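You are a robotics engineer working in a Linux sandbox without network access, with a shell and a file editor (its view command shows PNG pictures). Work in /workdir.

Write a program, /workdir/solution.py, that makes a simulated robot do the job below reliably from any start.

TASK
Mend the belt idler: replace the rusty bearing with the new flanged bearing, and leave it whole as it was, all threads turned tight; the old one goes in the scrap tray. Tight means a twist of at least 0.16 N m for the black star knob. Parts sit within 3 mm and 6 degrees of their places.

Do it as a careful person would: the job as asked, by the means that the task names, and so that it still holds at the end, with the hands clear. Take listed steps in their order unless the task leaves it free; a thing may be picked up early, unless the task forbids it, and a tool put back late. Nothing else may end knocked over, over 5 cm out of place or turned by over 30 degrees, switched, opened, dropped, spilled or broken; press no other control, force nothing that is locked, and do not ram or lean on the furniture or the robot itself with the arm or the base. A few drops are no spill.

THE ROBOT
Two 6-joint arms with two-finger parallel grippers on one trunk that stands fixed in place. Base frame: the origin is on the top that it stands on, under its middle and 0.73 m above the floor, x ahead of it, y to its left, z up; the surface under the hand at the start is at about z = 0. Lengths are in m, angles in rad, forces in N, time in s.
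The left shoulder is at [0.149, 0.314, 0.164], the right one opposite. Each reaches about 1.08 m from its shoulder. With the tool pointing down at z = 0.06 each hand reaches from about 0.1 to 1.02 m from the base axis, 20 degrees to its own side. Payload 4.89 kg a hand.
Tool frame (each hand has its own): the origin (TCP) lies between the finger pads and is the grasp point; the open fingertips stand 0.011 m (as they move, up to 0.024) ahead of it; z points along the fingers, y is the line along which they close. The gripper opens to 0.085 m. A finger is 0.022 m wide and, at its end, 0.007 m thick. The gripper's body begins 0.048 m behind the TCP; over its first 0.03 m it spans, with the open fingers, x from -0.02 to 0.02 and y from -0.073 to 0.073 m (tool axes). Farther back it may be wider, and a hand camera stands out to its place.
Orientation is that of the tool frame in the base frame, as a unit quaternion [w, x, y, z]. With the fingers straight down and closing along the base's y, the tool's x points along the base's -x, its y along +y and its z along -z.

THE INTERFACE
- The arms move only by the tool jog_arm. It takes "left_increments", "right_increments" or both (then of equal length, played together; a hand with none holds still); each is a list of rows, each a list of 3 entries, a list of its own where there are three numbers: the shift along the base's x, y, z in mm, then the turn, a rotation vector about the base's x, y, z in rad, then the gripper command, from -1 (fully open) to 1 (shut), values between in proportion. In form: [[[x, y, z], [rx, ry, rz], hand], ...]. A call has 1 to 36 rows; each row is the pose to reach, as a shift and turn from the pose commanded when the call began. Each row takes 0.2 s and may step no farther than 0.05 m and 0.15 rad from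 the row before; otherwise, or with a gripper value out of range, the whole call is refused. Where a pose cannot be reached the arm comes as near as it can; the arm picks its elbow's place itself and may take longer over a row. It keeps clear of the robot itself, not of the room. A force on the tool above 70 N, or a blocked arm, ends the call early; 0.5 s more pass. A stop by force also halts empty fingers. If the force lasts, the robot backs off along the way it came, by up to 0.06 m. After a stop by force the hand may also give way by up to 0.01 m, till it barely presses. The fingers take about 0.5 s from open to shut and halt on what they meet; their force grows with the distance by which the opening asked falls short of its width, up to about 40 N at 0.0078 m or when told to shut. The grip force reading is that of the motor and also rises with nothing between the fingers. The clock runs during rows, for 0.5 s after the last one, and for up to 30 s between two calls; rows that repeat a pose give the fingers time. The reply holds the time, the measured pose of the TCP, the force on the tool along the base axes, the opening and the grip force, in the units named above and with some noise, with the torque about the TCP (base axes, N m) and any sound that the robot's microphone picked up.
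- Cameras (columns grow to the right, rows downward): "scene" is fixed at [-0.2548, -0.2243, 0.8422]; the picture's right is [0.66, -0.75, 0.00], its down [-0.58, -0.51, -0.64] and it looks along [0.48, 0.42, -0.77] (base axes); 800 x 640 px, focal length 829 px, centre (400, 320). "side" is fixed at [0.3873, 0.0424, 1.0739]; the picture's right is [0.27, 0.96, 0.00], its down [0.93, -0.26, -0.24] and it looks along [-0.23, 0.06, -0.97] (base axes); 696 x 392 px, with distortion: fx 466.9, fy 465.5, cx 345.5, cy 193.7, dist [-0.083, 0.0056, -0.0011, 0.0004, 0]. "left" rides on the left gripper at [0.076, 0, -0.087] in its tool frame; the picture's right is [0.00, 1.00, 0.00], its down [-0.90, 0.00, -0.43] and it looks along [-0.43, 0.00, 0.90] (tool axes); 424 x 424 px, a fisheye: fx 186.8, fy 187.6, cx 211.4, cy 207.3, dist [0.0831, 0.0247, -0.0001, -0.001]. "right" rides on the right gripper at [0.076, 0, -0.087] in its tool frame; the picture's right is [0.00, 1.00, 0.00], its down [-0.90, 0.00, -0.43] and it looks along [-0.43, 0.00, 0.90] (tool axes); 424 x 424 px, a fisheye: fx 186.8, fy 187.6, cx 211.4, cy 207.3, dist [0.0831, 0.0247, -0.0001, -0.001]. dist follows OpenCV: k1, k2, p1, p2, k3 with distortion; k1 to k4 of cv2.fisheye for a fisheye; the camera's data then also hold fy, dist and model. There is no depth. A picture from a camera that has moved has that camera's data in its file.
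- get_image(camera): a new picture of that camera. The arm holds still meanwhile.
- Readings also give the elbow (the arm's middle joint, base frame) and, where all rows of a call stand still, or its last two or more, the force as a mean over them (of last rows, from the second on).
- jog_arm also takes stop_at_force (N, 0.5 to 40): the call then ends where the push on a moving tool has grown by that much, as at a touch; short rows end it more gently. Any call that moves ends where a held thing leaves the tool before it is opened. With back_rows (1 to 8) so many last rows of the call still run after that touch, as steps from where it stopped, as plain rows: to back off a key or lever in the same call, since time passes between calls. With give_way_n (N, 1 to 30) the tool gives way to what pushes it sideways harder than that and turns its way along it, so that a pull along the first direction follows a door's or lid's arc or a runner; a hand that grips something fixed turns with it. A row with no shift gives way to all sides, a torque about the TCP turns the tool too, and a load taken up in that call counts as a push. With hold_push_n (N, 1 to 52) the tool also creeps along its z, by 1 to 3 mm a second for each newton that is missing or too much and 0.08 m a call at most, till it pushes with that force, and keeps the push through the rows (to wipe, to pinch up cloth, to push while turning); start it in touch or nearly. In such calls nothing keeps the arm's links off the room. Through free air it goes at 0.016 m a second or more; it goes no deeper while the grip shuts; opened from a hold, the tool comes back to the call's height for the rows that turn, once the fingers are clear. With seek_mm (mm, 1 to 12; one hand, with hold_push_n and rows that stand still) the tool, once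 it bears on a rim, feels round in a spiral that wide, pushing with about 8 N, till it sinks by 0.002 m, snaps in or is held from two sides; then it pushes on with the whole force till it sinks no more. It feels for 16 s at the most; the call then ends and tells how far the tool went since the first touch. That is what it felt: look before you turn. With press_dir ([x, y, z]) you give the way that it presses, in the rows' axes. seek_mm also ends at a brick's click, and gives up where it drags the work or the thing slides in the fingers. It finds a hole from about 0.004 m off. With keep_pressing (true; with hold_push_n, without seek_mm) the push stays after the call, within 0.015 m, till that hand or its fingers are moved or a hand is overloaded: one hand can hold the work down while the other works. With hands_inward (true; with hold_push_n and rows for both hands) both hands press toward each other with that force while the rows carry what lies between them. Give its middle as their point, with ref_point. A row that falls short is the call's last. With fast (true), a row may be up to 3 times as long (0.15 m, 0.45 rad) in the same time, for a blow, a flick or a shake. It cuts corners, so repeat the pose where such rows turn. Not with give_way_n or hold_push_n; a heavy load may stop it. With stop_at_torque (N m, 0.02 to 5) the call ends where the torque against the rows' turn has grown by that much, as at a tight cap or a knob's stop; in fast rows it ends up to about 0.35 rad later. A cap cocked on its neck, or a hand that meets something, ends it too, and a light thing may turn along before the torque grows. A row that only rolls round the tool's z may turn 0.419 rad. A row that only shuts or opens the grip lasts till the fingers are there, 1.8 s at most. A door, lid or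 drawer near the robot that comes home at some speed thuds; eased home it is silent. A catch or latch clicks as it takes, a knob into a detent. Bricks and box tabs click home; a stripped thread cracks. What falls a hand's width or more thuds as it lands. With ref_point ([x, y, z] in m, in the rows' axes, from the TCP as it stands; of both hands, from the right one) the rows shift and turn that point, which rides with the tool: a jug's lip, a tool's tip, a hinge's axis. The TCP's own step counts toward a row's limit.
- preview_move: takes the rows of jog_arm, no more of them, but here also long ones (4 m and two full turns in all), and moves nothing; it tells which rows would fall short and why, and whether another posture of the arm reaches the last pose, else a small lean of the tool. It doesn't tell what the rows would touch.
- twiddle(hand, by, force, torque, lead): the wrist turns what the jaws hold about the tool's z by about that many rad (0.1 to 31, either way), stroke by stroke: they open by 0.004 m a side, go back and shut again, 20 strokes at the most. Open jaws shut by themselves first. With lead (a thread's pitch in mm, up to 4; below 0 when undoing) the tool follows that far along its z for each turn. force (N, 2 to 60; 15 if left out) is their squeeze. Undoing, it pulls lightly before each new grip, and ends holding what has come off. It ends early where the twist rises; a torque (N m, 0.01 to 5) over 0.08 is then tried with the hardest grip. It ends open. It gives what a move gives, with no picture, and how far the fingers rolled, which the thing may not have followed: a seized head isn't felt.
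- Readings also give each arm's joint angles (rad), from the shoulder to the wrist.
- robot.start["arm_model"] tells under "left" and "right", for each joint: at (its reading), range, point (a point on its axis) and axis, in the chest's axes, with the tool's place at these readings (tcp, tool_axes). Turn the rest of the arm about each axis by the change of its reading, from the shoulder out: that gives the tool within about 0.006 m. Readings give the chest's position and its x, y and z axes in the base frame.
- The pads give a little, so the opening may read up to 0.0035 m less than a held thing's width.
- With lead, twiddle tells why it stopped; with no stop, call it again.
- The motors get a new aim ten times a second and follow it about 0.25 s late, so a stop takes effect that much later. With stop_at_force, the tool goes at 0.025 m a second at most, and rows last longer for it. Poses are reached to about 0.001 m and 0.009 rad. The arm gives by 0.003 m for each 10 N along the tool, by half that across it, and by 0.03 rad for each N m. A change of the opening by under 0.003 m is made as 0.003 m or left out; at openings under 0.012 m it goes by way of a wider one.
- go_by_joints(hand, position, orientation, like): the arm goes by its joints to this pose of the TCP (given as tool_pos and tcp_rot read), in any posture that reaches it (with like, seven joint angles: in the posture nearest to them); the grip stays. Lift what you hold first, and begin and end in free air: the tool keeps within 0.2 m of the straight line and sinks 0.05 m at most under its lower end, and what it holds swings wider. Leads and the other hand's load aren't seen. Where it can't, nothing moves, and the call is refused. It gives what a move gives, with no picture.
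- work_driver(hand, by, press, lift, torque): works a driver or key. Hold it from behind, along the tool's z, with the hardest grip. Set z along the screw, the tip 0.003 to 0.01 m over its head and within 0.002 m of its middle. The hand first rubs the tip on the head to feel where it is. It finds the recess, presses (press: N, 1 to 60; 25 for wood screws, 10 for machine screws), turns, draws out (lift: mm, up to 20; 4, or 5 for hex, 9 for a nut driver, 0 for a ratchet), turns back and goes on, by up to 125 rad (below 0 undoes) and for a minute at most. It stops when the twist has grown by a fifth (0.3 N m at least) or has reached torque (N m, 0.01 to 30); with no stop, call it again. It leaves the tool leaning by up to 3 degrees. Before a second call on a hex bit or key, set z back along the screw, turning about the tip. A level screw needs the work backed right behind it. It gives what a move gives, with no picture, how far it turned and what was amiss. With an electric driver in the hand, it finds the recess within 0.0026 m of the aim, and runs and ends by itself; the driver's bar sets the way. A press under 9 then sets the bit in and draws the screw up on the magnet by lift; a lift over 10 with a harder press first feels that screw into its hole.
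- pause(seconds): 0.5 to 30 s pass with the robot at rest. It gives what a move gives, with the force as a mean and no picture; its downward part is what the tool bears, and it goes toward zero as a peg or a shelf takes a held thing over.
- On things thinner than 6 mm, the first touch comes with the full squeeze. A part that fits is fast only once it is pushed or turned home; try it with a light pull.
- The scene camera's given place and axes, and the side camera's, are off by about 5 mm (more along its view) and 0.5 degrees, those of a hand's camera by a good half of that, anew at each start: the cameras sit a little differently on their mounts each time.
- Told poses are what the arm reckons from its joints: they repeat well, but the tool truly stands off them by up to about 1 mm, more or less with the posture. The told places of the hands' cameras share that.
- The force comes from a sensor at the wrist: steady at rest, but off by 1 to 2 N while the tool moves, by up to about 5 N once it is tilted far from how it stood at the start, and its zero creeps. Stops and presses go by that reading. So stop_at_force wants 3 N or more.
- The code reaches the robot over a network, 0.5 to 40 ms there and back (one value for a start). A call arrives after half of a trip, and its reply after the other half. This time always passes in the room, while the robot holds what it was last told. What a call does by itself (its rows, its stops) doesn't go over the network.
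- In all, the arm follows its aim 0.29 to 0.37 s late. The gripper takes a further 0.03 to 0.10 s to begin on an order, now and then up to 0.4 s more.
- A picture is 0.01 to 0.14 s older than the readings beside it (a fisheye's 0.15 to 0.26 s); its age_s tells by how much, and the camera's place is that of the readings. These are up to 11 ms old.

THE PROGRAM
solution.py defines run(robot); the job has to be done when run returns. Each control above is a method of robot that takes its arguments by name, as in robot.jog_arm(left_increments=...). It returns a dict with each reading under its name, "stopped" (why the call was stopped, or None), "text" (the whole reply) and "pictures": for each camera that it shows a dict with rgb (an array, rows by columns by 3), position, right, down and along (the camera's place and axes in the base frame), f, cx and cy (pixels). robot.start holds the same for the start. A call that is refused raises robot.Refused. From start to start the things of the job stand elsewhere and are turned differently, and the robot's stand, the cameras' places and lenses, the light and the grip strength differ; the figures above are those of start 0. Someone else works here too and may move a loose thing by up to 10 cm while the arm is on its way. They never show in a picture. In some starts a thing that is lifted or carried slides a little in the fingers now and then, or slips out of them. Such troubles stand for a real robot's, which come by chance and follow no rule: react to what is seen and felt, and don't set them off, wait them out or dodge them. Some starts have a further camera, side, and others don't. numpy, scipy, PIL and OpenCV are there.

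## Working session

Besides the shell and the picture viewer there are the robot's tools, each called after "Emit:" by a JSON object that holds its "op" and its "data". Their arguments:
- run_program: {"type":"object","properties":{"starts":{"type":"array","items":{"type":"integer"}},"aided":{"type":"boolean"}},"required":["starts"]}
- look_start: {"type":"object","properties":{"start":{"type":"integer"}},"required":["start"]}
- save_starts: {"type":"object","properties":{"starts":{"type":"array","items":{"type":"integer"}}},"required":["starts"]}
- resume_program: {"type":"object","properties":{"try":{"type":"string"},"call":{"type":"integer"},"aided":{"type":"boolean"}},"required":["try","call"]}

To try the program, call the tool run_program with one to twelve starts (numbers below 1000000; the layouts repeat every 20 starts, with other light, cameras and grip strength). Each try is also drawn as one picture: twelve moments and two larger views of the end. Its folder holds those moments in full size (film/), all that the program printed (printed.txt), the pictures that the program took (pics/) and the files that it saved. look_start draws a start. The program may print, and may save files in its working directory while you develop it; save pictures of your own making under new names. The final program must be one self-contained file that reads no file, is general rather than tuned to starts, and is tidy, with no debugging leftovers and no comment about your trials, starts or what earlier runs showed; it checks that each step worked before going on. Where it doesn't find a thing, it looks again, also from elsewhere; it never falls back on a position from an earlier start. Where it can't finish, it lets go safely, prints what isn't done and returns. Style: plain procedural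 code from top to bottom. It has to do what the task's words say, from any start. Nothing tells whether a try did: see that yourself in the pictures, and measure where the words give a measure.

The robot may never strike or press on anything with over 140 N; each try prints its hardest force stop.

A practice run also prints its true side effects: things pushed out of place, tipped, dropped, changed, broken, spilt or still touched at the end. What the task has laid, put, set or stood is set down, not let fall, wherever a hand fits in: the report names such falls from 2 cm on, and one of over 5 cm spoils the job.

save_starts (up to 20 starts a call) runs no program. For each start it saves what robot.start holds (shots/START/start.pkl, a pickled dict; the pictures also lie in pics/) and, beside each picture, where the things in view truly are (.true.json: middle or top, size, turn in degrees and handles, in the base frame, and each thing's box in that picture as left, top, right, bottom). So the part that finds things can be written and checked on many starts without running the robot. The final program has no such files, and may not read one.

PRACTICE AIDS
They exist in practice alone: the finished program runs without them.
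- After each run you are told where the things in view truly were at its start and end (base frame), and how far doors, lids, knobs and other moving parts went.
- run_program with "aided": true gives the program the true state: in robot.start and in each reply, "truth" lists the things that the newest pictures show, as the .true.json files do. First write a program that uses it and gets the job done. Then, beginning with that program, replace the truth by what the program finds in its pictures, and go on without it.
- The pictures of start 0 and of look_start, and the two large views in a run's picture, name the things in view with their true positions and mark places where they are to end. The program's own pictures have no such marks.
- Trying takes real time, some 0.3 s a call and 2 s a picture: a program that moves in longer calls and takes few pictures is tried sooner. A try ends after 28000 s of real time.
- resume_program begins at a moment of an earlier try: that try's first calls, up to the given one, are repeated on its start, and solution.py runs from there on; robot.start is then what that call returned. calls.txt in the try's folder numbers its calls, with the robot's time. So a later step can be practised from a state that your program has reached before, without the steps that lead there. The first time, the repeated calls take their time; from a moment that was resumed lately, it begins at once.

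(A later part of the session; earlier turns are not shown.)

```bash
cd /workdir && cat parts/c_find.py
```

```text
# ---------------------------------------------------------------- searching the table in pictures

def plan_of(views, colour, z):
    """A colour's mean over the views, laid out on the table's grid as if it lay at height z."""
    return np.mean([sample(view.tints[colour], project(view, TABLE + z * UP)) for view in views], axis=0)


def find_boxes(plan, boxes, turns):
    """The place where a pattern of boxes (offset, length, width, weight) fits a plan best."""
    reach = int(max(np.hypot(length, width) for _, length, width, _ in boxes) / CELL / 2) + 6
    x, y = CELL * np.array(np.meshgrid(*[np.arange(-reach, reach + 1)] * 2))
    places = []
    for turn in turns:
        along, across = x * np.cos(turn) + y * np.sin(turn), y * np.cos(turn) - x * np.sin(turn)
        kernel = sum(weight * CELL ** 2 / (length * width)
                     * ((abs(along - offset) < length / 2) & (abs(across) < width / 2))
                     for offset, length, width, weight in boxes)
        scores = cv2.filter2D(plan, -1, kernel, borderType=cv2.BORDER_CONSTANT)
        places.append(make_place(TABLE.reshape(-1, 3)[scores.argmax()], turn, score=scores.max()))
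    return max(places, key=lambda place: place.score)


def find_tray(views):
    """The place of the red tray."""
    plan = plan_of(views, "red", TRAY[2] / 2)
    return find_boxes(plan, [(0.0, TRAY[0], TRAY[1], 1.0)], np.arange(0, PI, PI / 36))


def find_leaflet(views):
    """The middle of the white leaflet's lower edge, and the heading in which its face leans back."""
    boxes = [(0.006, 0.012, LEAFLET[1], 0.5), (-0.006, 0.012, LEAFLET[1], -0.5)]
    return find_boxes(plan_of(views, "white", 0.0), boxes, np.arange(-PI / 2, PI / 2, PI / 72))


def find_standing(views, part):
    """The place anywhere on the table where two of the views best show the part standing."""
    middles = TABLE + part.height / 2 * UP
    plans = np.zeros((len(views), *TABLE.shape[:2]), np.float32)
    for view, plan in zip(views, plans):
        for row, column in np.ndindex(plan.shape[0] // 20, plan.shape[1] // 20):
            tile = np.s_[20 * row:20 * row + 20, 20 * column:20 * column + 20]
            sight = middles[tile][10, 10] - view.eye
            if sight @ view.axes[2] > 0.5 * np.linalg.norm(sight):
                plan[tile] = match(view, part, middles[tile].reshape(-1, 3)).reshape(20, 20)
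        plan[:] = cv2.dilate(plan, np.ones((3, 3)))
    scores = cv2.blur(np.sort(plans, axis=0)[-2:].mean(axis=0), (3, 3))
    return make_place(middles.reshape(-1, 3)[scores.argmax()], score=scores.max())


def plate_half_width(along):
    """Half the width of the idler's tapering plate, this far along it from the axle."""
    return 0.032 - np.maximum(along, 0) / 15


def plate_heading(views, axle):
    """The heading in which the idler's plate runs out from the axle."""
    along, side = (grid.reshape(-1, 1) for grid in np.meshgrid(np.arange(0.04, 0.145, 0.005), [-1, 1]))
    middles = axle + PLATE * UP + square(0.004, 0.001)

    def score(turn):
        points = along * level(turn) + side * plate_half_width(along) * level(turn + PI / 2)
        return sum(edge_fit(view, middles, points, level(turn)).max() for view in views)

    return max(np.arange(0, 2 * PI, PI / 90), key=score)


def find_lying(cell, views, part, around, half):
    """The likeliest places, best first, of a part that lies any way up within half of a point."""
    soft_views, guesses = [softened(view) for view in views], []
    for tile in around * [1, 1, 0] + square(half - 0.02, 0.04):
        feet = tile + square(0.018, 0.004)
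        feet[:, 2] = floor_under(cell, feet)
        feet = feet[is_open(cell, feet + 0.012 * UP)]
        for tilt in part.tilts if len(feet) else ():
            turns = np.arange(0, PI * len(part.solids), PI / 8) if 0 < tilt < PI else np.arange(3) * PI / 9
            guesses.append(best_of(soft_views, part, feet + rest_height(part, tilt) * UP, turns, tilt))
    places = []
    for place in sorted(guesses, key=lambda guess: -guess.score)[:12]:
        rises = (0, -1, 1, -2, 2) if may_be_propped(cell, part, place) else (0,)
        for step in (0.002, 0.002, 0.001, 0.0004):
            middles = place.middle + step * np.vstack([square(2, 1) + rise * UP for rise in rises])
            middles[:, 2] = np.maximum(middles[:, 2], rest_height(part, place.tilt))
            place = best_of(views, part, middles, place.turn + step * np.arange(-100, 101, 50), place.tilt)
        # A hub that points up has faint edges, steel on steel, which cost it some of its score.
        place.score += 0.04 * (part.waist * np.cos(place.tilt) < -0.004)
        places.append(place)
    return sorted(places, key=lambda place: -place.score)


# ---------------------------------------------------------------- the room that the things take up

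def local(points, place):
    """The coordinates of points along, across and over a place."""
    axes = np.array([level(place.turn), level(place.turn + PI / 2), UP])
    return np.tensordot(axes, points - place.middle, (1, -1))


def distance(points, point):
    """The level distance of points from a point."""
    return np.linalg.norm(np.asarray(points)[..., :2] - np.asarray(point)[:2], axis=-1)


def on_axle(cell, point):
    """Whether a point is on the axle's line."""
    return distance(point, cell.axle.middle) < 0.015


def tray_margin(cell, points):
    """How far inside the tray's walls the points lie; below zero outside them."""
    x, y, _ = local(points, cell.tray)
    return np.minimum(TRAY[0] / 2 - abs(x), TRAY[1] / 2 - abs(y))


def floor_under(cell, points):
    """The height of what bears a part at these points: the table, the tray or the idler's plate."""
    x, y, _ = local(points, cell.axle)
    on_plate = (abs(x - 0.059) < 0.091) & (abs(y) < plate_half_width(x))
    return PLATE * on_plate + TRAY_FLOOR * (tray_margin(cell, points) > 0)


def clearance(cell, points, skip=()):
    """How far the points are at least from all known things but the parts given."""
    x, y, z = local(points, cell.axle)
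    gaps = [np.maximum.reduce([abs(x - 0.06) - 0.08, abs(y) - 0.04, z - 0.01]),
            np.maximum.reduce([abs(x - 0.059) - 0.091, abs(y) - plate_half_width(x), z - PLATE]),
            np.maximum(abs(tray_margin(cell, points)), z - TRAY[2])]
    if IDLER.name not in skip:
        gaps.append(np.maximum(np.hypot(x, y) - IDLER.span / 2, z - IDLER.height))
    for name, place in cell.places.items():
        if name not in skip and not on_axle(cell, place.middle):
            part = PARTS[name]
            radius = max(part.span, np.hypot(part.span, part.height) * np.sin(place.tilt)) / 2
            top = place.middle[2] + rest_height(part, PI - place.tilt)
            gaps.append(np.maximum(distance(points, place.middle) - radius, z - top))
    if cell.leaflet:
        x, y, z = local(points, cell.leaflet)
        back, width, height = LEAFLET
        gaps.append(np.maximum.reduce([(z * back - x * height) / np.hypot(back, height), x - 0.2,
                                       abs(y) - width / 2 - 0.01, z - height]))
    return np.min(gaps, axis=0)


def is_open(cell, points):
    """Which points are neither in a known thing, nor in the robot, nor already found empty."""
    taken = ROBOT_FEET + [(point, 0.02) for point in cell.ruled_out]
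    return np.all([clearance(cell, points) > 0.003, *(distance(points, at) > radius for at, radius in taken)], axis=0)


def may_be_propped(cell, part, place):
    """Whether a part lies so near to another thing that it may rest on it."""
    return clearance(cell, place.middle * [1, 1, 0], [part.name]) < np.hypot(part.span, part.height) / 2


def finger_reach(gap):
    """How far the fingertips stand ahead of the TCP at this gap."""
    return np.sqrt(0.0572 ** 2 - (gap / 2 - 0.0049) ** 2) - 0.032


def room(cell, pose, gap, skip=()):
    """The least clearance of the hand and the wrist, taken as a set of balls, in a pose."""
    tool, tip = attitude(pose), finger_reach(gap)
    body = [(0, 0, -0.075, 0.03), (0, 0, -0.11, 0.047), (0, 0, -0.17, 0.045), (0.08, 0, -0.1, 0.026),
            (0, 0.05, -0.07, 0.025), (0, -0.05, -0.07, 0.025), (0, 0, -0.242, 0.07)]
    fingers = [(0, side * (gap / 2 + out), tip - back, radius) for side in (-1, 1)
               for out, back, radius in ((0.005, 0.008, 0.011), (0.007, 0.028, 0.013), (0.015, 0.05, 0.02))]
    balls = np.array(fingers + body)
    balls[:, :3] = pose[:3] + tool.apply(balls[:, :3])
    x, y, _ = balls[-1, :3] - ARM_BASE
    aside = level(np.arctan2(y, x) - np.arcsin(0.134 / max(np.hypot(x, y), 0.134)) - PI / 2)
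    link = np.cross(aside, tool.apply(UP))
    joint = balls[-1, :3] - 0.1 * link / np.linalg.norm(link)
    balls = np.vstack([balls, [*joint, 0.07], [*(joint + 0.127 * aside), 0.07]])
    over_table = balls[len(fingers):, 2] - balls[len(fingers):, 3]
    return min((clearance(cell, balls[:, :3], skip) - balls[:, 3]).min(), over_table.min())
```

```bash
cd /workdir && cat parts/d_move.py
```

```text
# ---------------------------------------------------------------- moving the hand

def attitude(pose):
    """The tool's orientation in a hand pose."""
    return Rotation.from_euler("ZY", [pose[3], PI + pose[4]])


def tool_turn(cell):
    """The right tool's orientation as last read."""
    w, x, y, z = cell.reading["right_tcp_rot"]
    return Rotation.from_quat([x, y, z, w])


def hand_pose(cell):
    """The right hand's pose as last read; its yaw is counted on as the wrist winds."""
    axes = tool_turn(cell).as_matrix()
    joints = cell.reading["right_joint angles"]
    yaw = np.arctan2(-axes[0, 1], axes[1, 1])
    yaw += 2 * PI * round((joints[0] - joints[6] - yaw) / (2 * PI))
    return np.array([*cell.reading["right_tool_pos"], yaw, np.arcsin(axes[2, 0])])


def at_height(pose, z):
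    """The same pose at another height."""
    return np.array([pose[0], pose[1], z, pose[3], pose[4]])


def between(start, end, step, turn):
    """Poses along the straight way to the end, no more than step and turn apart."""
    change = end - start
    count = int(np.ceil(max(np.linalg.norm(change[:3]) / step, np.linalg.norm(change[3:]) / turn, 1)))
    return [start + change * (n + 1) / count for n in range(count)]


def rows_for(cell, poses):
    """The rows that lead the right hand through these poses."""
    here, back = hand_pose(cell)[:3], tool_turn(cell).inv()
    return [[(1000 * (pose[:3] - here)).tolist(), (attitude(pose) * back).as_rotvec().tolist(), cell.grip]
            for pose in poses]


def move(cell, pose, step=0.03, **options):
    """Take the hand straight to a pose; tell whether it got there unhindered."""
    poses = between(hand_pose(cell), np.array(pose, float), step, 0.12)
    poses += poses[-1:] * 2
    batch = 24 if np.linalg.norm((poses[-1] - poses[0])[3:]) > 2.8 else 36
    for first in range(0, len(poses), batch):
        rows = rows_for(cell, poses[first:first + batch])
        cell.reading = cell.robot.jog_arm(right_increments=rows, **options)
        if cell.reading["stopped"] or "out of reach" in cell.reading["text"]:
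            return False
    return True


def feel_to(cell, pose, step=0.005, force=6):
    """Take the hand slowly to a pose; tell whether it got there without touching anything."""
    return move(cell, pose, step, stop_at_force=force)


def push(cell, force, shifts, turns):
    """Push straight down with a force while the hand makes these level shifts and turns."""
    rows = [[(1000 * shift).tolist(), [0, 0, float(turn)], cell.grip] for shift, turn in zip(shifts, turns)]
    cell.reading = cell.robot.jog_arm(right_increments=rows, hold_push_n=force, press_dir=[0, 0, -1])


def set_jaws(cell, gap):
    """Open or shut the fingers to a gap."""
    cell.grip = float(np.clip(1 - 2 * gap / JAWS, -1, 1))
    cell.reading = cell.robot.jog_arm(right_increments=[[[0, 0, 0], [0, 0, 0], cell.grip]] * 2)


def look(cell):
    """A new view from the right hand."""
    picture = cell.robot.get_image(camera="right")["pictures"]["right"]
    if cell.white is None:
        cell.white = white_of(picture)
    return mounted(make_view(picture, cell.white), cell.mount)


def park_left_arm(cell):
    """Fold the left arm up and swing it back, so that even its shoulder leaves the work."""
    pivot = np.array(cell.robot.start["arm_model"]["left"]["point"][0])
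    x, y, z = cell.reading["left_tool_pos"] - pivot
    corners = np.array([[np.hypot(x, y), np.arctan2(y, x), z], [0.28, np.arctan2(y, x), 0.68], [0.28, -2.0, 0.68]])
    for start, end in zip(corners, corners[1:]):
        way = [pivot + out * level(turn) + z * UP for out, turn, z in np.linspace(start, end, 26)[1:]]
        rows = [[(1000 * (point - cell.reading["left_tool_pos"])).tolist(), [0, 0, 0], -1] for point in way]
        cell.reading = cell.robot.jog_arm(left_increments=rows)
        if cell.reading["stopped"]:
            raise GiveUp("the left arm cannot be put aside")


def route(cell, pose):
    """The corners of a way to a pose: up, across at a height that clears all things, and down."""
    here = hand_pose(cell)
    corners = []
    if distance(pose, here) > 0.015 or np.linalg.norm((pose - here)[3:]) > 0.05:
        for top in (TRAVEL, 0.27, 0.34):
            corners = [at_height(here, max(here[2], top)), at_height(pose, max(pose[2], top))]
            if cell.axle is None or min(room(cell, step, JAWS) for step in between(*corners, 0.02, 0.2)) > 0.015:
                break
    if pose[2] < LOW and (corners or here[2] > LOW):
        corners.append(at_height(pose, LOW))
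    return corners + [pose]


def reachable(cell, pose):
    """Whether the arm can take the route to a pose, with some reach to spare round it."""
    corners = [hand_pose(cell), *route(cell, pose)]
    poses = [step for start, end in zip(corners, corners[1:]) for step in between(start, end, 0.2, 0.7)]
    poses += [pose + [*(0.008 * level(turn) - 0.006 * UP), 0, 0] for turn in np.arange(4) * PI / 2]
    return "fall short" not in cell.robot.preview_move(right_increments=rows_for(cell, poses))["text"]


def travel(cell, pose):
    """Take the route to a pose, feeling the way where it runs low."""
    for corner in route(cell, np.array(pose, float)):
        go = feel_to if corner[2] < LOW else move
        if np.abs(corner - hand_pose(cell)).max() > 0.002 and not go(cell, corner):
            note(cell, "held up"); print(cell.reading["text"].splitlines()[-1])  # DEV
            raise Setback("the hand was held up on its way")


def choose(cell, poses, gaps, skip=(), gains=0.0):
    """The index of the reachable pose with the most gain and room and the least turn, or None."""
    rooms = np.array([room(cell, pose, gap, skip) for pose, gap in zip(poses, np.broadcast_to(gaps, len(poses)))])
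    turns = abs(np.array(poses)[:, 3] - hand_pose(cell)[3])
    for index in np.argsort(0.002 * turns - np.minimum(rooms, 0.025) - gains * (rooms > 0)):
        if rooms[index] > -0.004 and reachable(cell, poses[index]):
            print("  choose", np.round(poses[index], 3).tolist(), round(rooms[index], 3))  # DEV
            return index
    return None


def views_of(cell, point, yaws, heights):
    """Slanting views of a point from several sides, each from the lowest height that has room."""
    views = []
    for yaw in yaws if hand_pose(cell)[3] < np.mean(yaws) else yaws[::-1]:
        for z in heights:
            pose = np.array([*(point - 0.025 * level(yaw))[:2], z, yaw, 0.0])
            if room(cell, pose, JAWS) > 0.012 and reachable(cell, pose):
                travel(cell, pose)
                views.append(look(cell))
                break
    return views
```

```bash
cd /workdir && cat parts/e_job.py; cat dev_solution.py; cat wrap.py
```

```text
# ---------------------------------------------------------------- finding the things

def survey(cell, shift):
    """Views of the whole table from three sides, taken from a shifted stand."""
    views = []
    for pose in SURVEY:
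        travel(cell, np.add(pose, [*shift, 0, 0, 0]))
        views.append(look(cell))
    return views


def find_things(cell):
    """Find the idler, the tray, the new bearing and the leaflet that stands behind them."""
    for shift in SURVEY_SHIFTS:
        views = survey(cell, shift)
        tray, leaflet = find_tray(views), find_leaflet(views)
        idler, new = find_standing(views, IDLER), find_standing(views, NEW)
        print("survey", *[show(place) for place in (tray, leaflet, idler, new)])  # DEV
        if tray.score > 0.5 and min(idler.score, new.score) > 0.28:
            axle = idler.middle * [1, 1, 0]
            cell.axle = make_place(axle, plate_heading(views, axle))
            cell.tray, cell.leaflet = tray, leaflet if leaflet.score > 0.3 else None
            cell.places[NEW.name] = new
            return
    raise GiveUp("the idler, the tray or the new bearing cannot be found")


def seat_of(cell, part):
    """Where the middle of a part belongs on the axle."""
    return cell.axle.middle + part.seat * UP


def measure_axle(cell):
    """Look at the knob's hole from all round, to learn the axle's place and the camera's true seat."""
    views, holes = [], []
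    for raised in (0.0, 0.015):
        for yaw, z in ((-PI / 2, 0.22), (0, 0.17), (PI / 2, 0.22), (PI, 0.17), (PI, 0.22), (PI / 2, 0.17)):
            pose = np.array([*cell.axle.middle[:2], z + raised, yaw, 0.0])
            if reachable(cell, pose):
                travel(cell, pose)
                view = look(cell)
                hole = fit_upright(view, HOLE, seat_of(cell, HOLE), 0.012)
                print("hole", show(hole))  # DEV
                if hole.score > 0.4:
                    views.append(view)
                    holes.append(hole.middle)
        if len(views) >= 4:
            mount, axle, misfit = solve_mount(views, holes)
            print("mount", np.round(1000 * mount, 2), axle, misfit, "plate", cell.axle.turn)  # DEV
            if misfit < 1.2:
                cell.mount, cell.axle.middle = mount, np.array([*axle, 0.0])
                cell.places.update({part.name: make_place(seat_of(cell, part)) for part in STRIP})
                return
    raise GiveUp("the axle cannot be measured")


def inspect(cell, part, point):
    """The place of a part that seems to lie at a point, as seen close up from all round, or None."""
    views = views_of(cell, point, [-PI / 2, 0.0, PI / 2, PI], [0.09, 0.13, TRAVEL])
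    places = find_lying(cell, views, part, point, 0.02) if views else []
    print("  inspect", len(views), *[show(place) for place in places])  # DEV
    return places[0] if places and places[0].score > 0.3 else None


def search(cell, part):
    """The place of a part that has gone astray: look nearby, on the axle, then all over the table."""
    move(cell, at_height(hand_pose(cell), TRAVEL))
    set_jaws(cell, JAWS)
    stands = [np.array([x, y, 0.0]) for x in (0.08, 0.28, 0.48) for y in (-0.4, -0.2, 0.0, 0.2, 0.4)]
    for stand in [cell.last_seen] + sorted(stands, key=lambda point: distance(point, cell.last_seen)):
        views = views_of(cell, stand, [-PI / 2, PI / 2], [TRAVEL, 0.3])
        guesses = find_lying(cell, views, part, stand, 0.12) if views else []
        print("  stand", np.round(stand, 2), len(views), *[show(place) for place in guesses[:4]])  # DEV
        for _ in range(2):
            if guesses and guesses[0].score > 0.2:
                place = inspect(cell, part, guesses[0].middle)
                if place:
                    return place
                guesses = [guess for guess in guesses if distance(guess.middle, guesses[0].middle) > 0.02]
        if distance(cell.last_seen, cell.axle.middle) < 0.05 and not any(on_axle(cell, at) for at in cell.ruled_out):
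            place = fit_on_axle(look_at_axle(cell), part, cell.axle.middle)
            print("  on axle?", show(place))  # DEV
            return place if place.score > 0.35 else make_place(seat_of(cell, part))
    raise GiveUp(f"the {part.name} cannot be found")


def look_at_axle(cell):
    """A view of the axle from just over its tip."""
    poses = [np.array([*cell.axle.middle[:2], 0.175, yaw, 0.0]) for yaw in (hand_pose(cell)[3], *YAWS)]
    index = choose(cell, poses, JAWS, [IDLER.name])
    if index is None:
        raise GiveUp("the axle cannot be reached")
    travel(cell, poses[index])
    return look(cell)


# ---------------------------------------------------------------- taking hold of a part

def make_hold(offset, lean, width, tilt=0.0, exact=False):
    """How the hand holds a part: the TCP's offset from its middle at yaw 0, the hand's lean, the
    gap and the part's tilt; exact if that is known well enough to thread the part on the axle."""
    return SimpleNamespace(offset=np.array(offset), lean=lean, width=width, tilt=tilt, exact=exact)


def pose_on(hold, middle, yaw):
    """The hand pose in which a part that is held so has its middle there."""
    return np.array([*(middle + Rotation.from_euler("Z", yaw).apply(hold.offset)), yaw, hold.lean])


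def choose_pose(cell, part, hold, middle, yaws=YAWS):
    """The best hand pose for a part that is held so with its middle there, or None."""
    poses = [pose_on(hold, middle, yaw) for yaw in yaws]
    skip = [part.name, IDLER.name] if on_axle(cell, middle) else [part.name]
    index = choose(cell, poses, hold.width + PLAY, skip)
    return None if index is None else poses[index]


def yaws_for(part, place):
    """The yaws at which the fingers lie flat on a part that stands on one of its faces."""
    if not part.lobes:
        return YAWS
    return [yaw for yaw in place.turn + PI / 6 + np.arange(-4, 6) * PI / 3 if YAWS[0] < yaw < YAWS[-1]]


def approach_standing(cell, part):
    """Come over an upright part and sight it; give the pose and hold for its usual grip, or None."""
    threaded = on_axle(cell, cell.places[part.name].middle)
    hold = make_hold([0.004 * part.lean / LEAN, 0, part.hold], part.lean, part.width, exact=not threaded)
    for _ in range(4):
        place = cell.places[part.name]
        pose = choose_pose(cell, part, hold, place.middle, yaws_for(part, place))
        if pose is None:
            return None
        travel(cell, at_height(pose, TRAVEL if distance(pose, hand_pose(cell)) > 0.015 else hand_pose(cell)[2]))
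        set_jaws(cell, part.span + PLAY * (1.5 if threaded else 1))
        travel(cell, at_height(pose, max(pose[2] + 0.04, 0.16 * threaded)))
        seen = fit_upright(look(cell), part, place.middle, 0.002 if threaded else 0.012)
        print("  see", part.name, np.round(1000 * (seen.middle - place.middle), 1), round(seen.turn, 2), round(seen.score, 2))  # DEV
        if threaded:
            seen.middle = place.middle
        elif seen.score < 0.3:
            lose(cell, part, place.middle, "is not where it was")
        cell.places[part.name] = seen
        askew = abs((seen.turn - pose[3]) % (PI / 3) - PI / 6) if part.lobes else 0.0
        if distance(seen.middle, place.middle) < 0.004 and askew < 0.1:
            return pose_on(hold, seen.middle, pose[3]), hold
    lose(cell, part, place.middle, "does not stay in one place")


def ways_to_grip(part, place):
    """The grips on a part as it lies: the pose, the gap, and a swing of the lean that rights it."""
    waist = place.middle + Rotation.from_euler("ZY", [place.turn, place.tilt]).apply(part.waist * UP)
    floor = place.middle[2] - rest_height(part, place.tilt)
    flat = not 0 < place.tilt < PI
    swing = 0.0 if part is RUSTY else min(place.tilt, PI / 2)
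    for yaw in yaws_for(part, place) if flat else (place.turn + 2.4) % (PI / 2) - 2.4 + np.arange(4) * PI / 2:
        along = 1 if flat else round(np.cos(yaw - place.turn))
        if along == 0 and place.tilt != PI / 2:
            continue
        width = part.width if along else part.height
        swings = {0.0, -along * swing, along * swing if flat or len(part.solids) == 1 else 0.0}
        for lean in (-0.5, -0.25, 0.0, 0.3, 0.6, 1.05):
            pose = np.array([*(waist if along else place.middle), yaw, lean])
            pose[:3] -= attitude(pose).apply((finger_reach(width) - 0.008) * UP)
            pose[2] = max(pose[2], floor + 0.0025 + finger_reach(width) * np.cos(lean) + 0.011 * abs(np.sin(lean)))
            yield from ((pose, width, change) for change in swings if -0.55 < lean + change < 1.1)


def approach_lying(cell, part):
    """Come over a part that lies badly; give a grip pose and the hold that will set it down better."""
    place = cell.places[part.name]
    poses, widths, swings = zip(*ways_to_grip(part, place))
    gains = np.abs(swings) - 0.01 * abs(np.array(poses)[:, 4])
    index = choose(cell, poses, np.add(widths, PLAY), [part.name], gains)
    if index is None:
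        raise GiveUp(f"the {part.name} cannot be reached")
    pose, width, swing = poses[index], widths[index], swings[index]
    print("  regrip", show(place), "swing", round(swing, 2), "width", width)  # DEV
    travel(cell, at_height(pose, TRAVEL))
    set_jaws(cell, width + PLAY + part.span - part.width)
    travel(cell, at_height(pose, pose[2] + 0.04))
    offset = Rotation.from_euler("zy", [-pose[3], swing]).apply(pose[:3] - place.middle)
    return pose, make_hold(offset, pose[4] + swing, width, place.tilt - abs(swing))


def lose(cell, part, point, how):
    """Note that a part's place is no longer known, and where it last was."""
    cell.places.pop(part.name, None)
    cell.hold, cell.last_seen = None, np.array([point[0], point[1], 0.0])
    raise Setback(f"the {part.name} {how}")


def check_hold(cell, part):
    """Make sure that the held part is still between the fingers, and as it was gripped."""
    gap = cell.reading["right_finger_gap"]
    if gap < 0.74 * cell.hold.width:
        set_jaws(cell, cell.hold.width + PLAY)
        lose(cell, part, hand_pose(cell), "has slipped out of the fingers")
    if gap < cell.hold.width - 0.004:
        cell.hold.exact = False


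def unscrew_knob(cell):
    """Turn the knob until it is off its thread and in the fingers."""
    for _ in range(7):
        cell.reading = cell.robot.twiddle(hand="right", by=-31, force=30, lead=-PITCH)
        note(cell, "unscrew")  # DEV
        if "come off" in (cell.reading["stopped"] or ""):
            return
    set_jaws(cell, KNOB.span + PLAY)
    lose(cell, KNOB, cell.axle.middle, "has not come off in the fingers")


def eased(cell, z):
    """The hand's pose at another height, shifted a little the way that the axle pushes it."""
    pose = at_height(hand_pose(cell), z)
    pose[:2] += np.clip(0.0001 * np.array(cell.reading["right_contact_force"][:2]), -0.0006, 0.0006)
    return pose


def draw_off(cell, part):
    """Draw the held part up off the axle, easing it sideways wherever it binds."""
    for _ in range(8):
        free = feel_to(cell, eased(cell, AXLE_TIP + 0.008 + part.height / 2 + cell.hold.offset[2]), force=10)
        note(cell, "drawn")  # DEV
        check_hold(cell, part)
        if free:
            return
    let_go(cell, part)
    lose(cell, part, cell.axle.middle, "binds on the axle")


def take(cell, part):
    """Grip a part, wherever it is and however it lies, and lift it clear."""
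    if part.name not in cell.places:
        cell.places[part.name] = search(cell, part)
    place = cell.places[part.name]
    threaded = on_axle(cell, place.middle)
    standing = threaded or place.tilt == 0 and not may_be_propped(cell, part, place)
    pose, hold = standing and approach_standing(cell, part) or approach_lying(cell, part)
    if not feel_to(cell, pose):
        note(cell, "touched")  # DEV
        if hand_pose(cell)[2] > pose[2] + 0.005:
            lose(cell, part, place.middle, "is not free to be gripped")
        move(cell, at_height(pose, hand_pose(cell)[2] + 0.002))
    set_jaws(cell, 0.0)
    note(cell, "grip " + part.name)  # DEV
    gap = cell.reading["right_finger_gap"]
    if not -0.004 < gap - hold.width < 0.007:
        if gap < 0.74 * hold.width:
            cell.ruled_out += [place.middle] * (place.score < 0.45)
        set_jaws(cell, hold.width + PLAY)
        lose(cell, part, place.middle, "is not between the fingers")
    del cell.places[part.name]
    cell.hold, cell.ruled_out = hold, []
    if threaded:
        if part is KNOB:
            unscrew_knob(cell)
        draw_off(cell, part)
    move(cell, at_height(hand_pose(cell), TRAVEL), 0.015)
    note(cell, "lifted")  # DEV
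    check_hold(cell, part)


# ---------------------------------------------------------------- setting a part down

def let_go(cell, part):
    """Open the fingers and rise to where the part can be seen."""
    set_jaws(cell, cell.hold.width + PLAY + part.span - part.width)
    cell.hold = None
    pose = hand_pose(cell)
    move(cell, at_height(pose, max(pose[2] + 0.04, 0.175 * on_axle(cell, pose))), 0.015)


def set_down(cell, part, pose, middle):
    """Lower the held part until it rests with its middle there, let it go and see how it lies."""
    hold = cell.hold
    travel(cell, at_height(pose, pose[2] + 0.02))
    touched = not feel_to(cell, at_height(pose, pose[2] - 0.012), step=0.002, force=4)
    note(cell, f"set {part.name} {1000 * (hand_pose(cell)[2] - pose[2]):.1f}")  # DEV
    check_hold(cell, part)
    if not touched or "out of reach" in cell.reading["text"]:
        raise Setback(f"the {part.name} does not come to rest")
    let_go(cell, part)
    cell.last_seen = middle
    place = fit_upright(look(cell), part, middle, 0.012)
    print("  stands", np.round(1000 * (place.middle - middle), 1), round(place.score, 2))  # DEV
    if hold.tilt != 0 or hold.lean != part.lean or place.score < 0.35:
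        move(cell, at_height(pose, LOW))
        set_jaws(cell, JAWS)
        place = inspect(cell, part, middle) or search(cell, part)
    cell.places[part.name] = place


def put_aside(cell, part):
    """Set the held part down on the table near the idler, where there is room round it."""
    spots = TABLE[::10, ::10].reshape(-1, 3)
    gaps = np.minimum.reduce([clearance(cell, spots), -tray_margin(cell, spots), distance(spots, ARM_BASE) - 0.26,
                              *(distance(spots, at) - radius - 0.08 for at, radius in ROBOT_FEET),
                              *(distance(spots, at) - 0.03 for at in cell.tried), spots[:, 0] - 0.02])
    wanted = 0.06 if cell.hold.lean == part.lean and cell.hold.tilt == 0 else 0.11
    merits = np.minimum(gaps - part.span / 2, wanted) - 0.06 * distance(spots, cell.axle.middle)
    for _ in range(10):
        middle = spots[merits.argmax()] + rest_height(part, cell.hold.tilt) * UP
        pose = choose_pose(cell, part, cell.hold, middle)
        if pose is not None:
            cell.tried.append(middle)
            set_down(cell, part, pose, middle)
            cell.tried.pop()
            return
        merits[distance(spots, middle) < 0.06] = -1
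    raise GiveUp(f"there is no room for the {part.name}")


def find_tray_again(cell):
    """Find the tray after it has been moved."""
    tray = find_tray(views_of(cell, cell.tray.middle, [-PI / 2, PI / 2], [0.28]) or [look(cell)])
    for shift in SURVEY_SHIFTS:
        print("tray again", show(tray))  # DEV
        if tray.score > 0.5:
            return tray
        tray = find_tray(survey(cell, shift))
    raise GiveUp("the tray cannot be found")


def put_in_tray(cell, part):
    """Set the held part down in the tray, which is sighted anew on the way down."""
    middle = cell.tray.middle + (TRAY_FLOOR + rest_height(part, cell.hold.tilt)) * UP
    pose = choose_pose(cell, part, cell.hold, middle)
    if pose is None:
        raise GiveUp("the tray cannot be reached")
    travel(cell, at_height(pose, 0.09))
    tray = find_tray([look(cell)])
    print("tray", show(tray))  # DEV
    if tray.score < 0.3 or distance(tray.middle, middle) > 0.015:
        cell.tray = find_tray_again(cell)
        raise Setback("the tray is not where it was")
    set_down(cell, part, pose, middle)
    tray = find_tray([look(cell)])
    print("tray after", show(tray))  # DEV
    if tray.score < 0.3 or distance(tray.middle, middle) > 0.015:
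        cell.tray = find_tray_again(cell)
    if tray_margin(cell, cell.places[part.name].middle) < 0.015:
        raise Setback(f"the {part.name} is not in the tray")


# ---------------------------------------------------------------- putting a part on the axle

def over_axle(cell, part, yaws):
    """Bring the held part over the axle's tip; give the hand pose in which it will be seated."""
    pose = choose_pose(cell, part, cell.hold, seat_of(cell, part), yaws)
    if pose is None:
        raise GiveUp("the axle cannot be reached")
    travel(cell, at_height(pose, AXLE_TIP + 0.018 + part.height / 2 + part.hold))
    note(cell, "over axle")  # DEV
    look(cell)  # DEV
    check_hold(cell, part)
    return pose


def check_seat(cell, part, slack):
    """Let go of a part on the axle and see that it sits no more than slack over its seat."""
    felt = hand_pose(cell)[2] - part.hold - part.seat
    let_go(cell, part)
    place = fit_on_axle(look_at_axle(cell), part, cell.axle.middle)
    print("  seat", part.name, "felt", round(1000 * felt, 1), "seen", round(1000 * (place.middle[2] - part.seat), 1), round(place.score, 2))  # DEV
    seen = place.middle[2] - part.seat if place.score > 0.2 else felt
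    if min(seen, felt) > slack:
        lose(cell, part, cell.axle.middle, "does not sit on its seat")


def slide_on(cell, part):
    """Slide the held part down the axle to its seat, twisting it wherever it catches."""
    pose = over_axle(cell, part, YAWS)
    target, caught = at_height(pose, pose[2] - 0.004), []
    while len(caught) < 6:
        feel_to(cell, target)
        note(cell, f"slid {1000 * (hand_pose(cell)[2] - pose[2]):.1f}")  # DEV
        check_hold(cell, part)
        caught.append(hand_pose(cell)[2] - pose[2])
        if caught[-1] < 0.0015 or len(caught) > 2 and caught[-3] - caught[-1] < 0.001:
            break
        phase = np.arange(1, 25) * PI / 6
        circle = 0.0012 * len(caught[-2:]) * np.sin(phase / 4)[:, None] * level(phase)
        push(cell, 6, circle, 0.25 * np.sin(phase / 2))
        target = eased(cell, target[2])
    if caught[-1] > 0.02:
        draw_off(cell, part)
        cell.hold.exact = False
        raise Setback(f"the {part.name} does not go on the axle")
    check_seat(cell, part, 0.003)


def screw_on(cell, part):
    """Start the knob on its thread, run it down and tighten it."""
    pose = over_axle(cell, part, [PI / 2, PI / 4, 3 * PI / 4])
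    for attempt in range(3):
        feel_to(cell, pose, step=0.002, force=4)
        note(cell, "on tip")  # DEV
        check_hold(cell, part)
        phase = np.arange(1, 13) * PI / 6
        push(cell, 4, 0.001 * attempt * np.sin(phase / 2)[:, None] * level(2 * phase), -0.38 * phase)
        note(cell, "started")  # DEV
        started = hand_pose(cell)
        caught = not feel_to(cell, at_height(started, started[2] + 0.005), step=0.001, force=5)
        note(cell, "pulled")  # DEV
        check_hold(cell, part)
        if caught:
            break
        travel(cell, at_height(pose, started[2] + 0.012))
    else:
        cell.hold.exact = False
        raise Setback("the knob does not find its thread")
    move(cell, started)
    for _ in range(7):
        cell.reading = cell.robot.twiddle(hand="right", by=31, force=30, lead=PITCH, torque=TIGHT)
        note(cell, "screw")  # DEV
        if "torque asked" in (cell.reading["stopped"] or ""):
            return check_seat(cell, part, 0.0015)
    let_go(cell, part)
    lose(cell, part, cell.axle.middle, "does not get tight")


# ---------------------------------------------------------------- the job

def bring(cell, part, put):
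    """Take a part and put it in its place, going on from where things are after each setback."""
    for _ in range(14):
        try:
            if cell.hold is None:
                take(cell, part)
            check_hold(cell, part)
            if cell.hold.exact or put in (put_aside, put_in_tray):
                return put(cell, part)
            put_aside(cell, part)
        except Setback as setback:
            print(f"Setback: {setback}; trying again.")
            note(cell, "setback"); look(cell)  # DEV
    raise GiveUp(f"the {part.name} cannot be brought to its place")


def withdraw(cell, part):
    """Set down whatever is held, and take the hand up and away from the work."""
    try:
        if cell.hold is not None:
            check_hold(cell, part)
            put_aside(cell, part)
    except (GiveUp, Setback):
        if cell.hold is not None:
            feel_to(cell, at_height(hand_pose(cell), 0.01), force=4)
            let_go(cell, part)
    move(cell, at_height(hand_pose(cell), 0.33))
    look(cell)  # DEV


def show(place):  # DEV
    return f"[{place.middle[0]:.3f} {place.middle[1]:.3f} {place.middle[2]:.3f} u{place.turn:.2f} t{np.degrees(place.tilt):.0f} s{place.score:.2f}]"  # DEV


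def note(cell, tag):  # DEV
    r = cell.reading  # DEV
    print(f"{tag} #{getattr(cell.robot, 'n', '')} t{r['t']:.0f}", np.round(hand_pose(cell) * [1000, 1000, 1000, 1, 1], 2).tolist(), "F", r["right_contact_force"], "gap", r["right_finger_gap"], (r["stopped"] or "")[:17] + (r["stopped"] or "")[31:60])  # DEV


def run(robot):
    cell = SimpleNamespace(robot=robot, reading=robot.start, grip=-1.0, white=None, mount=np.zeros(6),
                           axle=None, tray=None, leaflet=None, places={}, hold=None, last_seen=None,
                           ruled_out=[], tried=[])
    steps = [(part, put_aside, f"take off the {part.name}") for part in STRIP[:-1]]
    steps += [(RUSTY, put_in_tray, "put the rusty bearing in the scrap tray")]
    steps += [(part, slide_on, f"fit the {part.name}") for part in BUILD[:-1]]
    steps += [(KNOB, screw_on, "screw the star knob tight")]
    part = None
    try:
        park_left_arm(cell)
        move(cell, at_height(hand_pose(cell), 0.36))
        find_things(cell)
        measure_axle(cell)
        while steps:
            part, put, _ = steps[0]
            bring(cell, part, put)
            steps.pop(0)
        print("The idler is mended, and the rusty bearing is in the scrap tray.")
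    except (GiveUp, Setback, robot.Refused) as trouble:
        print(f"Not finished: {trouble}. Still to do: {'; '.join(words for _, _, words in steps)}.")
    withdraw(cell, part)
import sys; sys.path.insert(0,'/workdir')
import wrap, importlib.util, shutil, contextlib, io
def run(robot):
    shutil.copy('/workdir/prog.py','prog.py')
    spec=importlib.util.spec_from_file_location('prog','prog.py'); prog=importlib.util.module_from_spec(spec); spec.loader.exec_module(prog)
    w=wrap.Wrap(robot); out=io.StringIO()
    try:
        with contextlib.redirect_stdout(out): prog.run(w)
    finally:
        w.save(); open('dev.txt','w').write(out.getvalue())
        for l in out.getvalue().splitlines():
            if 'trying again' in l or l.startswith(('Not fin','The idler','Not done','!')): print(l)
"""dev only: records every call, picture and truth of a try"""
import pickle, sys, numpy as np, traceback
class Wrap:
    def __init__(s,robot):
        s._r=robot; s.start=robot.start; s.Refused=robot.Refused; s.log=[]; s.truth=robot.start.get('truth'); s.n=0
        s.log.append(dict(n=0,call='start',args={},where='',reply=robot.start))
    def __getattr__(s,name):
        f=getattr(s._r,name)
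        def call(**k):
            where='>'.join(fr.name for fr in traceback.extract_stack()[:-1] if fr.filename.endswith('prog.py'))
            r=f(**k); s.n+=1
            if r.get('truth'): s.truth=r['truth']
            s.log.append(dict(n=s.n,call=name,args=k,where=where,reply=r))
            return r
        return call
    def save(s):
        pickle.dump(s.log,open('log.pkl','wb'))
```

Emit:
{"op": "run_program", "data": {"starts": [44,47,50,40,46,60,68,41], "aided": true}}

```text
start 44: the program ran to its end; ended at 946 s after 385 calls; force stops 0; side effects: none; picture: runs/016_start44/film.png
truly, at the start (base frame, m): flanged bearing middle [0.224, 0.248, 0.01], turned -19.0 degrees; idler drum middle [0.135, 0.115, 0.073], turned -90.0 degrees; flanged bearing middle [0.135, 0.115, 0.098], turned -90.0 degrees; thrust collar middle [0.135, 0.115, 0.114], turned -90.0 degrees; black star knob middle [0.135, 0.115, 0.132], turned -90.0 degrees; scrap tray top [0.177, -0.113, 0.004], turned -66.0 degrees; idler leaflet middle [0.443, 0.165, 0.133], turned -90.0 degrees
truly, at the end (base frame, m): flanged bearing middle [0.135, 0.115, 0.048], turned -29.0 degrees; idler drum middle [0.135, 0.115, 0.073], turned -90.0 degrees; flanged bearing middle [0.135, 0.115, 0.098], turned -120.0 degrees; thrust collar middle [0.135, 0.115, 0.114], turned 28.0 degrees; black star knob middle [0.135, 0.115, 0.132], turned 14.0 degrees; rusty bearing middle [0.175, -0.116, 0.014], turned -172.0 degrees; scrap tray top [0.176, -0.114, 0.004], turned -66.0 degrees; idler leaflet middle [0.443, 0.165, 0.133], turned -90.0 degrees; scrap tray middle [0.176, -0.114, 0.015], turned -66.0 degrees
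Setback: the hand was held up on its way; trying again.
Setback: the thrust collar has slipped out of the fingers; trying again.
The idler is mended, and the rusty bearing is in the scrap tray.

start 47: the program ran to its end; ended at 906 s after 326 calls; force stops 0; side effects: none; picture: runs/016_start47/film.png
truly, at the start (base frame, m): flanged bearing middle [0.182, -0.067, 0.01], turned 128.0 degrees; idler drum middle [0.235, 0.115, 0.073], turned -90.0 degrees; flanged bearing middle [0.235, 0.115, 0.098], turned -90.0 degrees; thrust collar middle [0.235, 0.115, 0.114], turned -90.0 degrees; black star knob middle [0.235, 0.115, 0.132], turned -90.0 degrees; rusty bearing middle [0.235, 0.115, 0.048], turned -90.0 degrees; scrap tray top [0.279, -0.197, 0.004], turned -95.0 degrees; idler leaflet middle [0.494, 0.248, 0.133], turned -103.0 degrees; carton leaflet middle [0.836, 0.285, 0.133], turned 90.0 degrees; scrap tray middle [0.279, -0.197, 0.015], turned -95.0 degrees
truly, at the end (base frame, m): flanged bearing middle [0.235, 0.115, 0.048], turned 121.0 degrees; idler drum middle [0.235, 0.115, 0.073], turned -126.0 degrees; flanged bearing middle [0.235, 0.115, 0.098], turned -90.0 degrees; thrust collar middle [0.235, 0.115, 0.114], turned -91.0 degrees; black star knob middle [0.235, 0.115, 0.132], turned 45.0 degrees; rusty bearing middle [0.278, -0.199, 0.014], turned -90.0 degrees; scrap tray top [0.279, -0.197, 0.004], turned -95.0 degrees; idler leaflet middle [0.494, 0.248, 0.133], turned -103.0 degrees
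Setback: the spacer is not where it was; trying again.
The idler is mended, and the rusty bearing is in the scrap tray.

start 50: the program ran to its end; ended at 836 s after 288 calls; force stops 0; side effects: none; picture: runs/016_start50/film.png
truly, at the start (base frame, m): flanged bearing middle [0.317, 0.139, 0.01], turned 127.0 degrees; idler drum middle [0.185, 0.065, 0.073], turned -90.0 degrees; flanged bearing middle [0.185, 0.065, 0.098], turned -90.0 degrees; thrust collar middle [0.185, 0.065, 0.114], turned -90.0 degrees; black star knob middle [0.185, 0.065, 0.132], turned -90.0 degrees; rusty bearing middle [0.185, 0.065, 0.048], turned -90.0 degrees; scrap tray top [0.219, -0.121, 0.004], turned -56.0 degrees; idler leaflet middle [0.487, 0.018, 0.133], turned -92.0 degrees; carton leaflet middle [0.786, 0.235, 0.133], turned 90.0 degrees
truly, at the end (base frame, m): flanged bearing middle [0.185, 0.065, 0.048], turned 127.0 degrees; idler drum middle [0.185, 0.065, 0.073], turned -90.0 degrees; flanged bearing middle [0.185, 0.065, 0.098], turned -91.0 degrees; thrust collar middle [0.185, 0.065, 0.114], turned -90.0 degrees; black star knob middle [0.185, 0.065, 0.132], turned 14.0 degrees; rusty bearing middle [0.22, -0.126, 0.014], turned -120.0 degrees; scrap tray top [0.219, -0.121, 0.004], turned -56.0 degrees; scrap tray middle [0.219, -0.121, 0.015], turned -56.0 degrees; idler leaflet middle [0.487, 0.018, 0.133], turned -92.0 degrees
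The idler is mended, and the rusty bearing is in the scrap tray.

start 40: the program ran to its end; ended at 903 s after 334 calls; force stops 0; side effects: none; picture: runs/016_start40/film.png
truly, at the start (base frame, m): flanged bearing middle [0.112, 0.167, 0.01], turned 8.0 degrees; idler drum middle [0.235, 0.115, 0.073], turned -90.0 degrees; flanged bearing middle [0.235, 0.115, 0.098], turned -90.0 degrees; thrust collar middle [0.235, 0.115, 0.114], turned -90.0 degrees; black star knob middle [0.235, 0.115, 0.132], turned -90.0 degrees; rusty bearing middle [0.235, 0.115, 0.048], turned -90.0 degrees; scrap tray top [0.159, -0.082, 0.004], turned 158.0 degrees; idler leaflet middle [0.541, 0.063, 0.133], turned -100.0 degrees; scrap tray middle [0.159, -0.082, 0.015], turned 158.0 degrees
truly, at the end (base frame, m): flanged bearing middle [0.235, 0.115, 0.048], turned -1.0 degrees; idler drum middle [0.235, 0.115, 0.073], turned -91.0 degrees; flanged bearing middle [0.235, 0.115, 0.098], turned -96.0 degrees; thrust collar middle [0.235, 0.115, 0.114], turned -90.0 degrees; black star knob middle [0.235, 0.115, 0.132], turned 15.0 degrees; rusty bearing middle [0.16, -0.082, 0.014], turned 164.0 degrees; scrap tray top [0.159, -0.082, 0.004], turned 158.0 degrees; scrap tray middle [0.159, -0.082, 0.015], turned 158.0 degrees; idler leaflet middle [0.541, 0.063, 0.133], turned -100.0 degrees
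Setback: the rusty bearing has slipped out of the fingers; trying again.
The idler is mended, and the rusty bearing is in the scrap tray.

start 46: the program ran to its end; ended at 962 s after 394 calls; force stops 0; side effects: none; picture: runs/016_start46/film.png
truly, at the start (base frame, m): flanged bearing middle [0.293, -0.066, 0.01], turned -62.0 degrees; idler drum middle [0.285, 0.065, 0.073], turned -90.0 degrees; flanged bearing middle [0.285, 0.065, 0.098], turned -90.0 degrees; thrust collar middle [0.285, 0.065, 0.114], turned -90.0 degrees; black star knob middle [0.285, 0.065, 0.132], turned -90.0 degrees; scrap tray top [0.157, -0.08, 0.004], turned 167.0 degrees; idler leaflet middle [0.582, 0.097, 0.133], turned -106.0 degrees
truly, at the end (base frame, m): flanged bearing middle [0.285, 0.065, 0.048], turned -89.0 degrees; idler drum middle [0.285, 0.065, 0.073], turned -126.0 degrees; flanged bearing middle [0.285, 0.065, 0.098], turned -89.0 degrees; thrust collar middle [0.285, 0.065, 0.114], turned -84.0 degrees; black star knob middle [0.285, 0.065, 0.132], turned 106.0 degrees; rusty bearing middle [0.154, -0.084, 0.014], turned 165.0 degrees; scrap tray top [0.157, -0.08, 0.004], turned 167.0 degrees; scrap tray middle [0.157, -0.08, 0.015], turned 167.0 degrees; idler leaflet middle [0.582, 0.097, 0.133], turned -106.0 degrees
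Setback: the star knob has slipped out of the fingers; trying again.
The idler is mended, and the rusty bearing is in the scrap tray.

start 60: the program ran to its end; ended at 1019 s after 423 calls; force stops 0; side effects: none; picture: runs/016_start60/film.png
truly, at the start (base frame, m): flanged bearing middle [0.112, 0.167, 0.01], turned 8.0 degrees; idler drum middle [0.235, 0.115, 0.073], turned -90.0 degrees; flanged bearing middle [0.235, 0.115, 0.098], turned -90.0 degrees; thrust collar middle [0.235, 0.115, 0.114], turned -90.0 degrees; black star knob middle [0.235, 0.115, 0.132], turned -90.0 degrees; rusty bearing middle [0.235, 0.115, 0.048], turned -90.0 degrees; scrap tray top [0.159, -0.082, 0.004], turned 158.0 degrees; idler leaflet middle [0.541, 0.063, 0.133], turned -100.0 degrees
truly, at the end (base frame, m): flanged bearing middle [0.235, 0.115, 0.048], turned -5.0 degrees; idler drum middle [0.235, 0.115, 0.073], turned -127.0 degrees; flanged bearing middle [0.235, 0.115, 0.098], turned -90.0 degrees; thrust collar middle [0.235, 0.115, 0.114], turned -90.0 degrees; black star knob middle [0.235, 0.115, 0.132], turned 164.0 degrees; rusty bearing middle [0.156, -0.083, 0.014], turned -120.0 degrees; scrap tray top [0.159, -0.082, 0.004], turned 158.0 degrees; scrap tray middle [0.159, -0.082, 0.015], turned 158.0 degrees; idler leaflet middle [0.541, 0.063, 0.133], turned -100.0 degrees
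Setback: the hand was held up on its way; trying again.
Setback: the upper bearing has slipped out of the fingers; trying again.
Setback: the upper bearing has slipped out of the fingers; trying again.
Setback: the upper bearing is not where it was; trying again.
The idler is mended, and the rusty bearing is in the scrap tray.

start 68: the program ran to its end; ended at 793 s after 284 calls; force stops 0; side effects: none; picture: runs/016_start68/film.png
truly, at the start (base frame, m): flanged bearing middle [0.329, 0.008, 0.01], turned -84.0 degrees; idler drum middle [0.235, 0.115, 0.073], turned -90.0 degrees; flanged bearing middle [0.235, 0.115, 0.098], turned -90.0 degrees; thrust collar middle [0.235, 0.115, 0.114], turned -90.0 degrees; black star knob middle [0.235, 0.115, 0.132], turned -90.0 degrees; scrap tray top [0.388, -0.209, 0.004], turned -114.0 degrees; idler leaflet middle [0.572, 0.251, 0.133], turned -82.0 degrees; scrap tray middle [0.388, -0.209, 0.015], turned -114.0 degrees
truly, at the end (base frame, m): flanged bearing middle [0.235, 0.115, 0.048], turned -88.0 degrees; idler drum middle [0.235, 0.115, 0.073], turned -90.0 degrees; flanged bearing middle [0.235, 0.115, 0.098], turned -90.0 degrees; thrust collar middle [0.235, 0.115, 0.114], turned -90.0 degrees; black star knob middle [0.235, 0.115, 0.132], turned 29.0 degrees; rusty bearing middle [0.388, -0.212, 0.014], turned -135.0 degrees; scrap tray top [0.388, -0.209, 0.004], turned -114.0 degrees; idler leaflet middle [0.572, 0.251, 0.133], turned -82.0 degrees
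The idler is mended, and the rusty bearing is in the scrap tray.

start 41: the program ran to its end; ended at 843 s after 293 calls; force stops 0; side effects: none; picture: runs/016_start41/film.png
truly, at the start (base frame, m): flanged bearing middle [0.188, -0.117, 0.01], turned 76.0 degrees; idler drum middle [0.185, 0.015, 0.073], turned -90.0 degrees; flanged bearing middle [0.185, 0.015, 0.098], turned -90.0 degrees; thrust collar middle [0.185, 0.015, 0.114], turned -90.0 degrees; black star knob middle [0.185, 0.015, 0.132], turned -90.0 degrees; rusty bearing middle [0.185, 0.015, 0.048], turned -90.0 degrees; scrap tray top [0.353, -0.188, 0.004], turned -122.0 degrees; idler leaflet middle [0.49, 0.145, 0.133], turned -89.0 degrees; carton leaflet middle [0.786, 0.185, 0.133], turned 90.0 degrees; scrap tray middle [0.353, -0.188, 0.015], turned -122.0 degrees
truly, at the end (base frame, m): flanged bearing middle [0.185, 0.015, 0.048], turned 65.0 degrees; idler drum middle [0.185, 0.015, 0.073], turned -121.0 degrees; flanged bearing middle [0.185, 0.015, 0.098], turned -90.0 degrees; thrust collar middle [0.185, 0.015, 0.114], turned -89.0 degrees; black star knob middle [0.185, 0.015, 0.132], turned 15.0 degrees; rusty bearing middle [0.354, -0.19, 0.014], turned -119.0 degrees; scrap tray top [0.353, -0.188, 0.004], turned -122.0 degrees; idler leaflet middle [0.49, 0.145, 0.133], turned -89.0 degrees; scrap tray middle [0.353, -0.188, 0.015], turned -122.0 degrees
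The idler is mended, and the rusty bearing is in the scrap tray.
```

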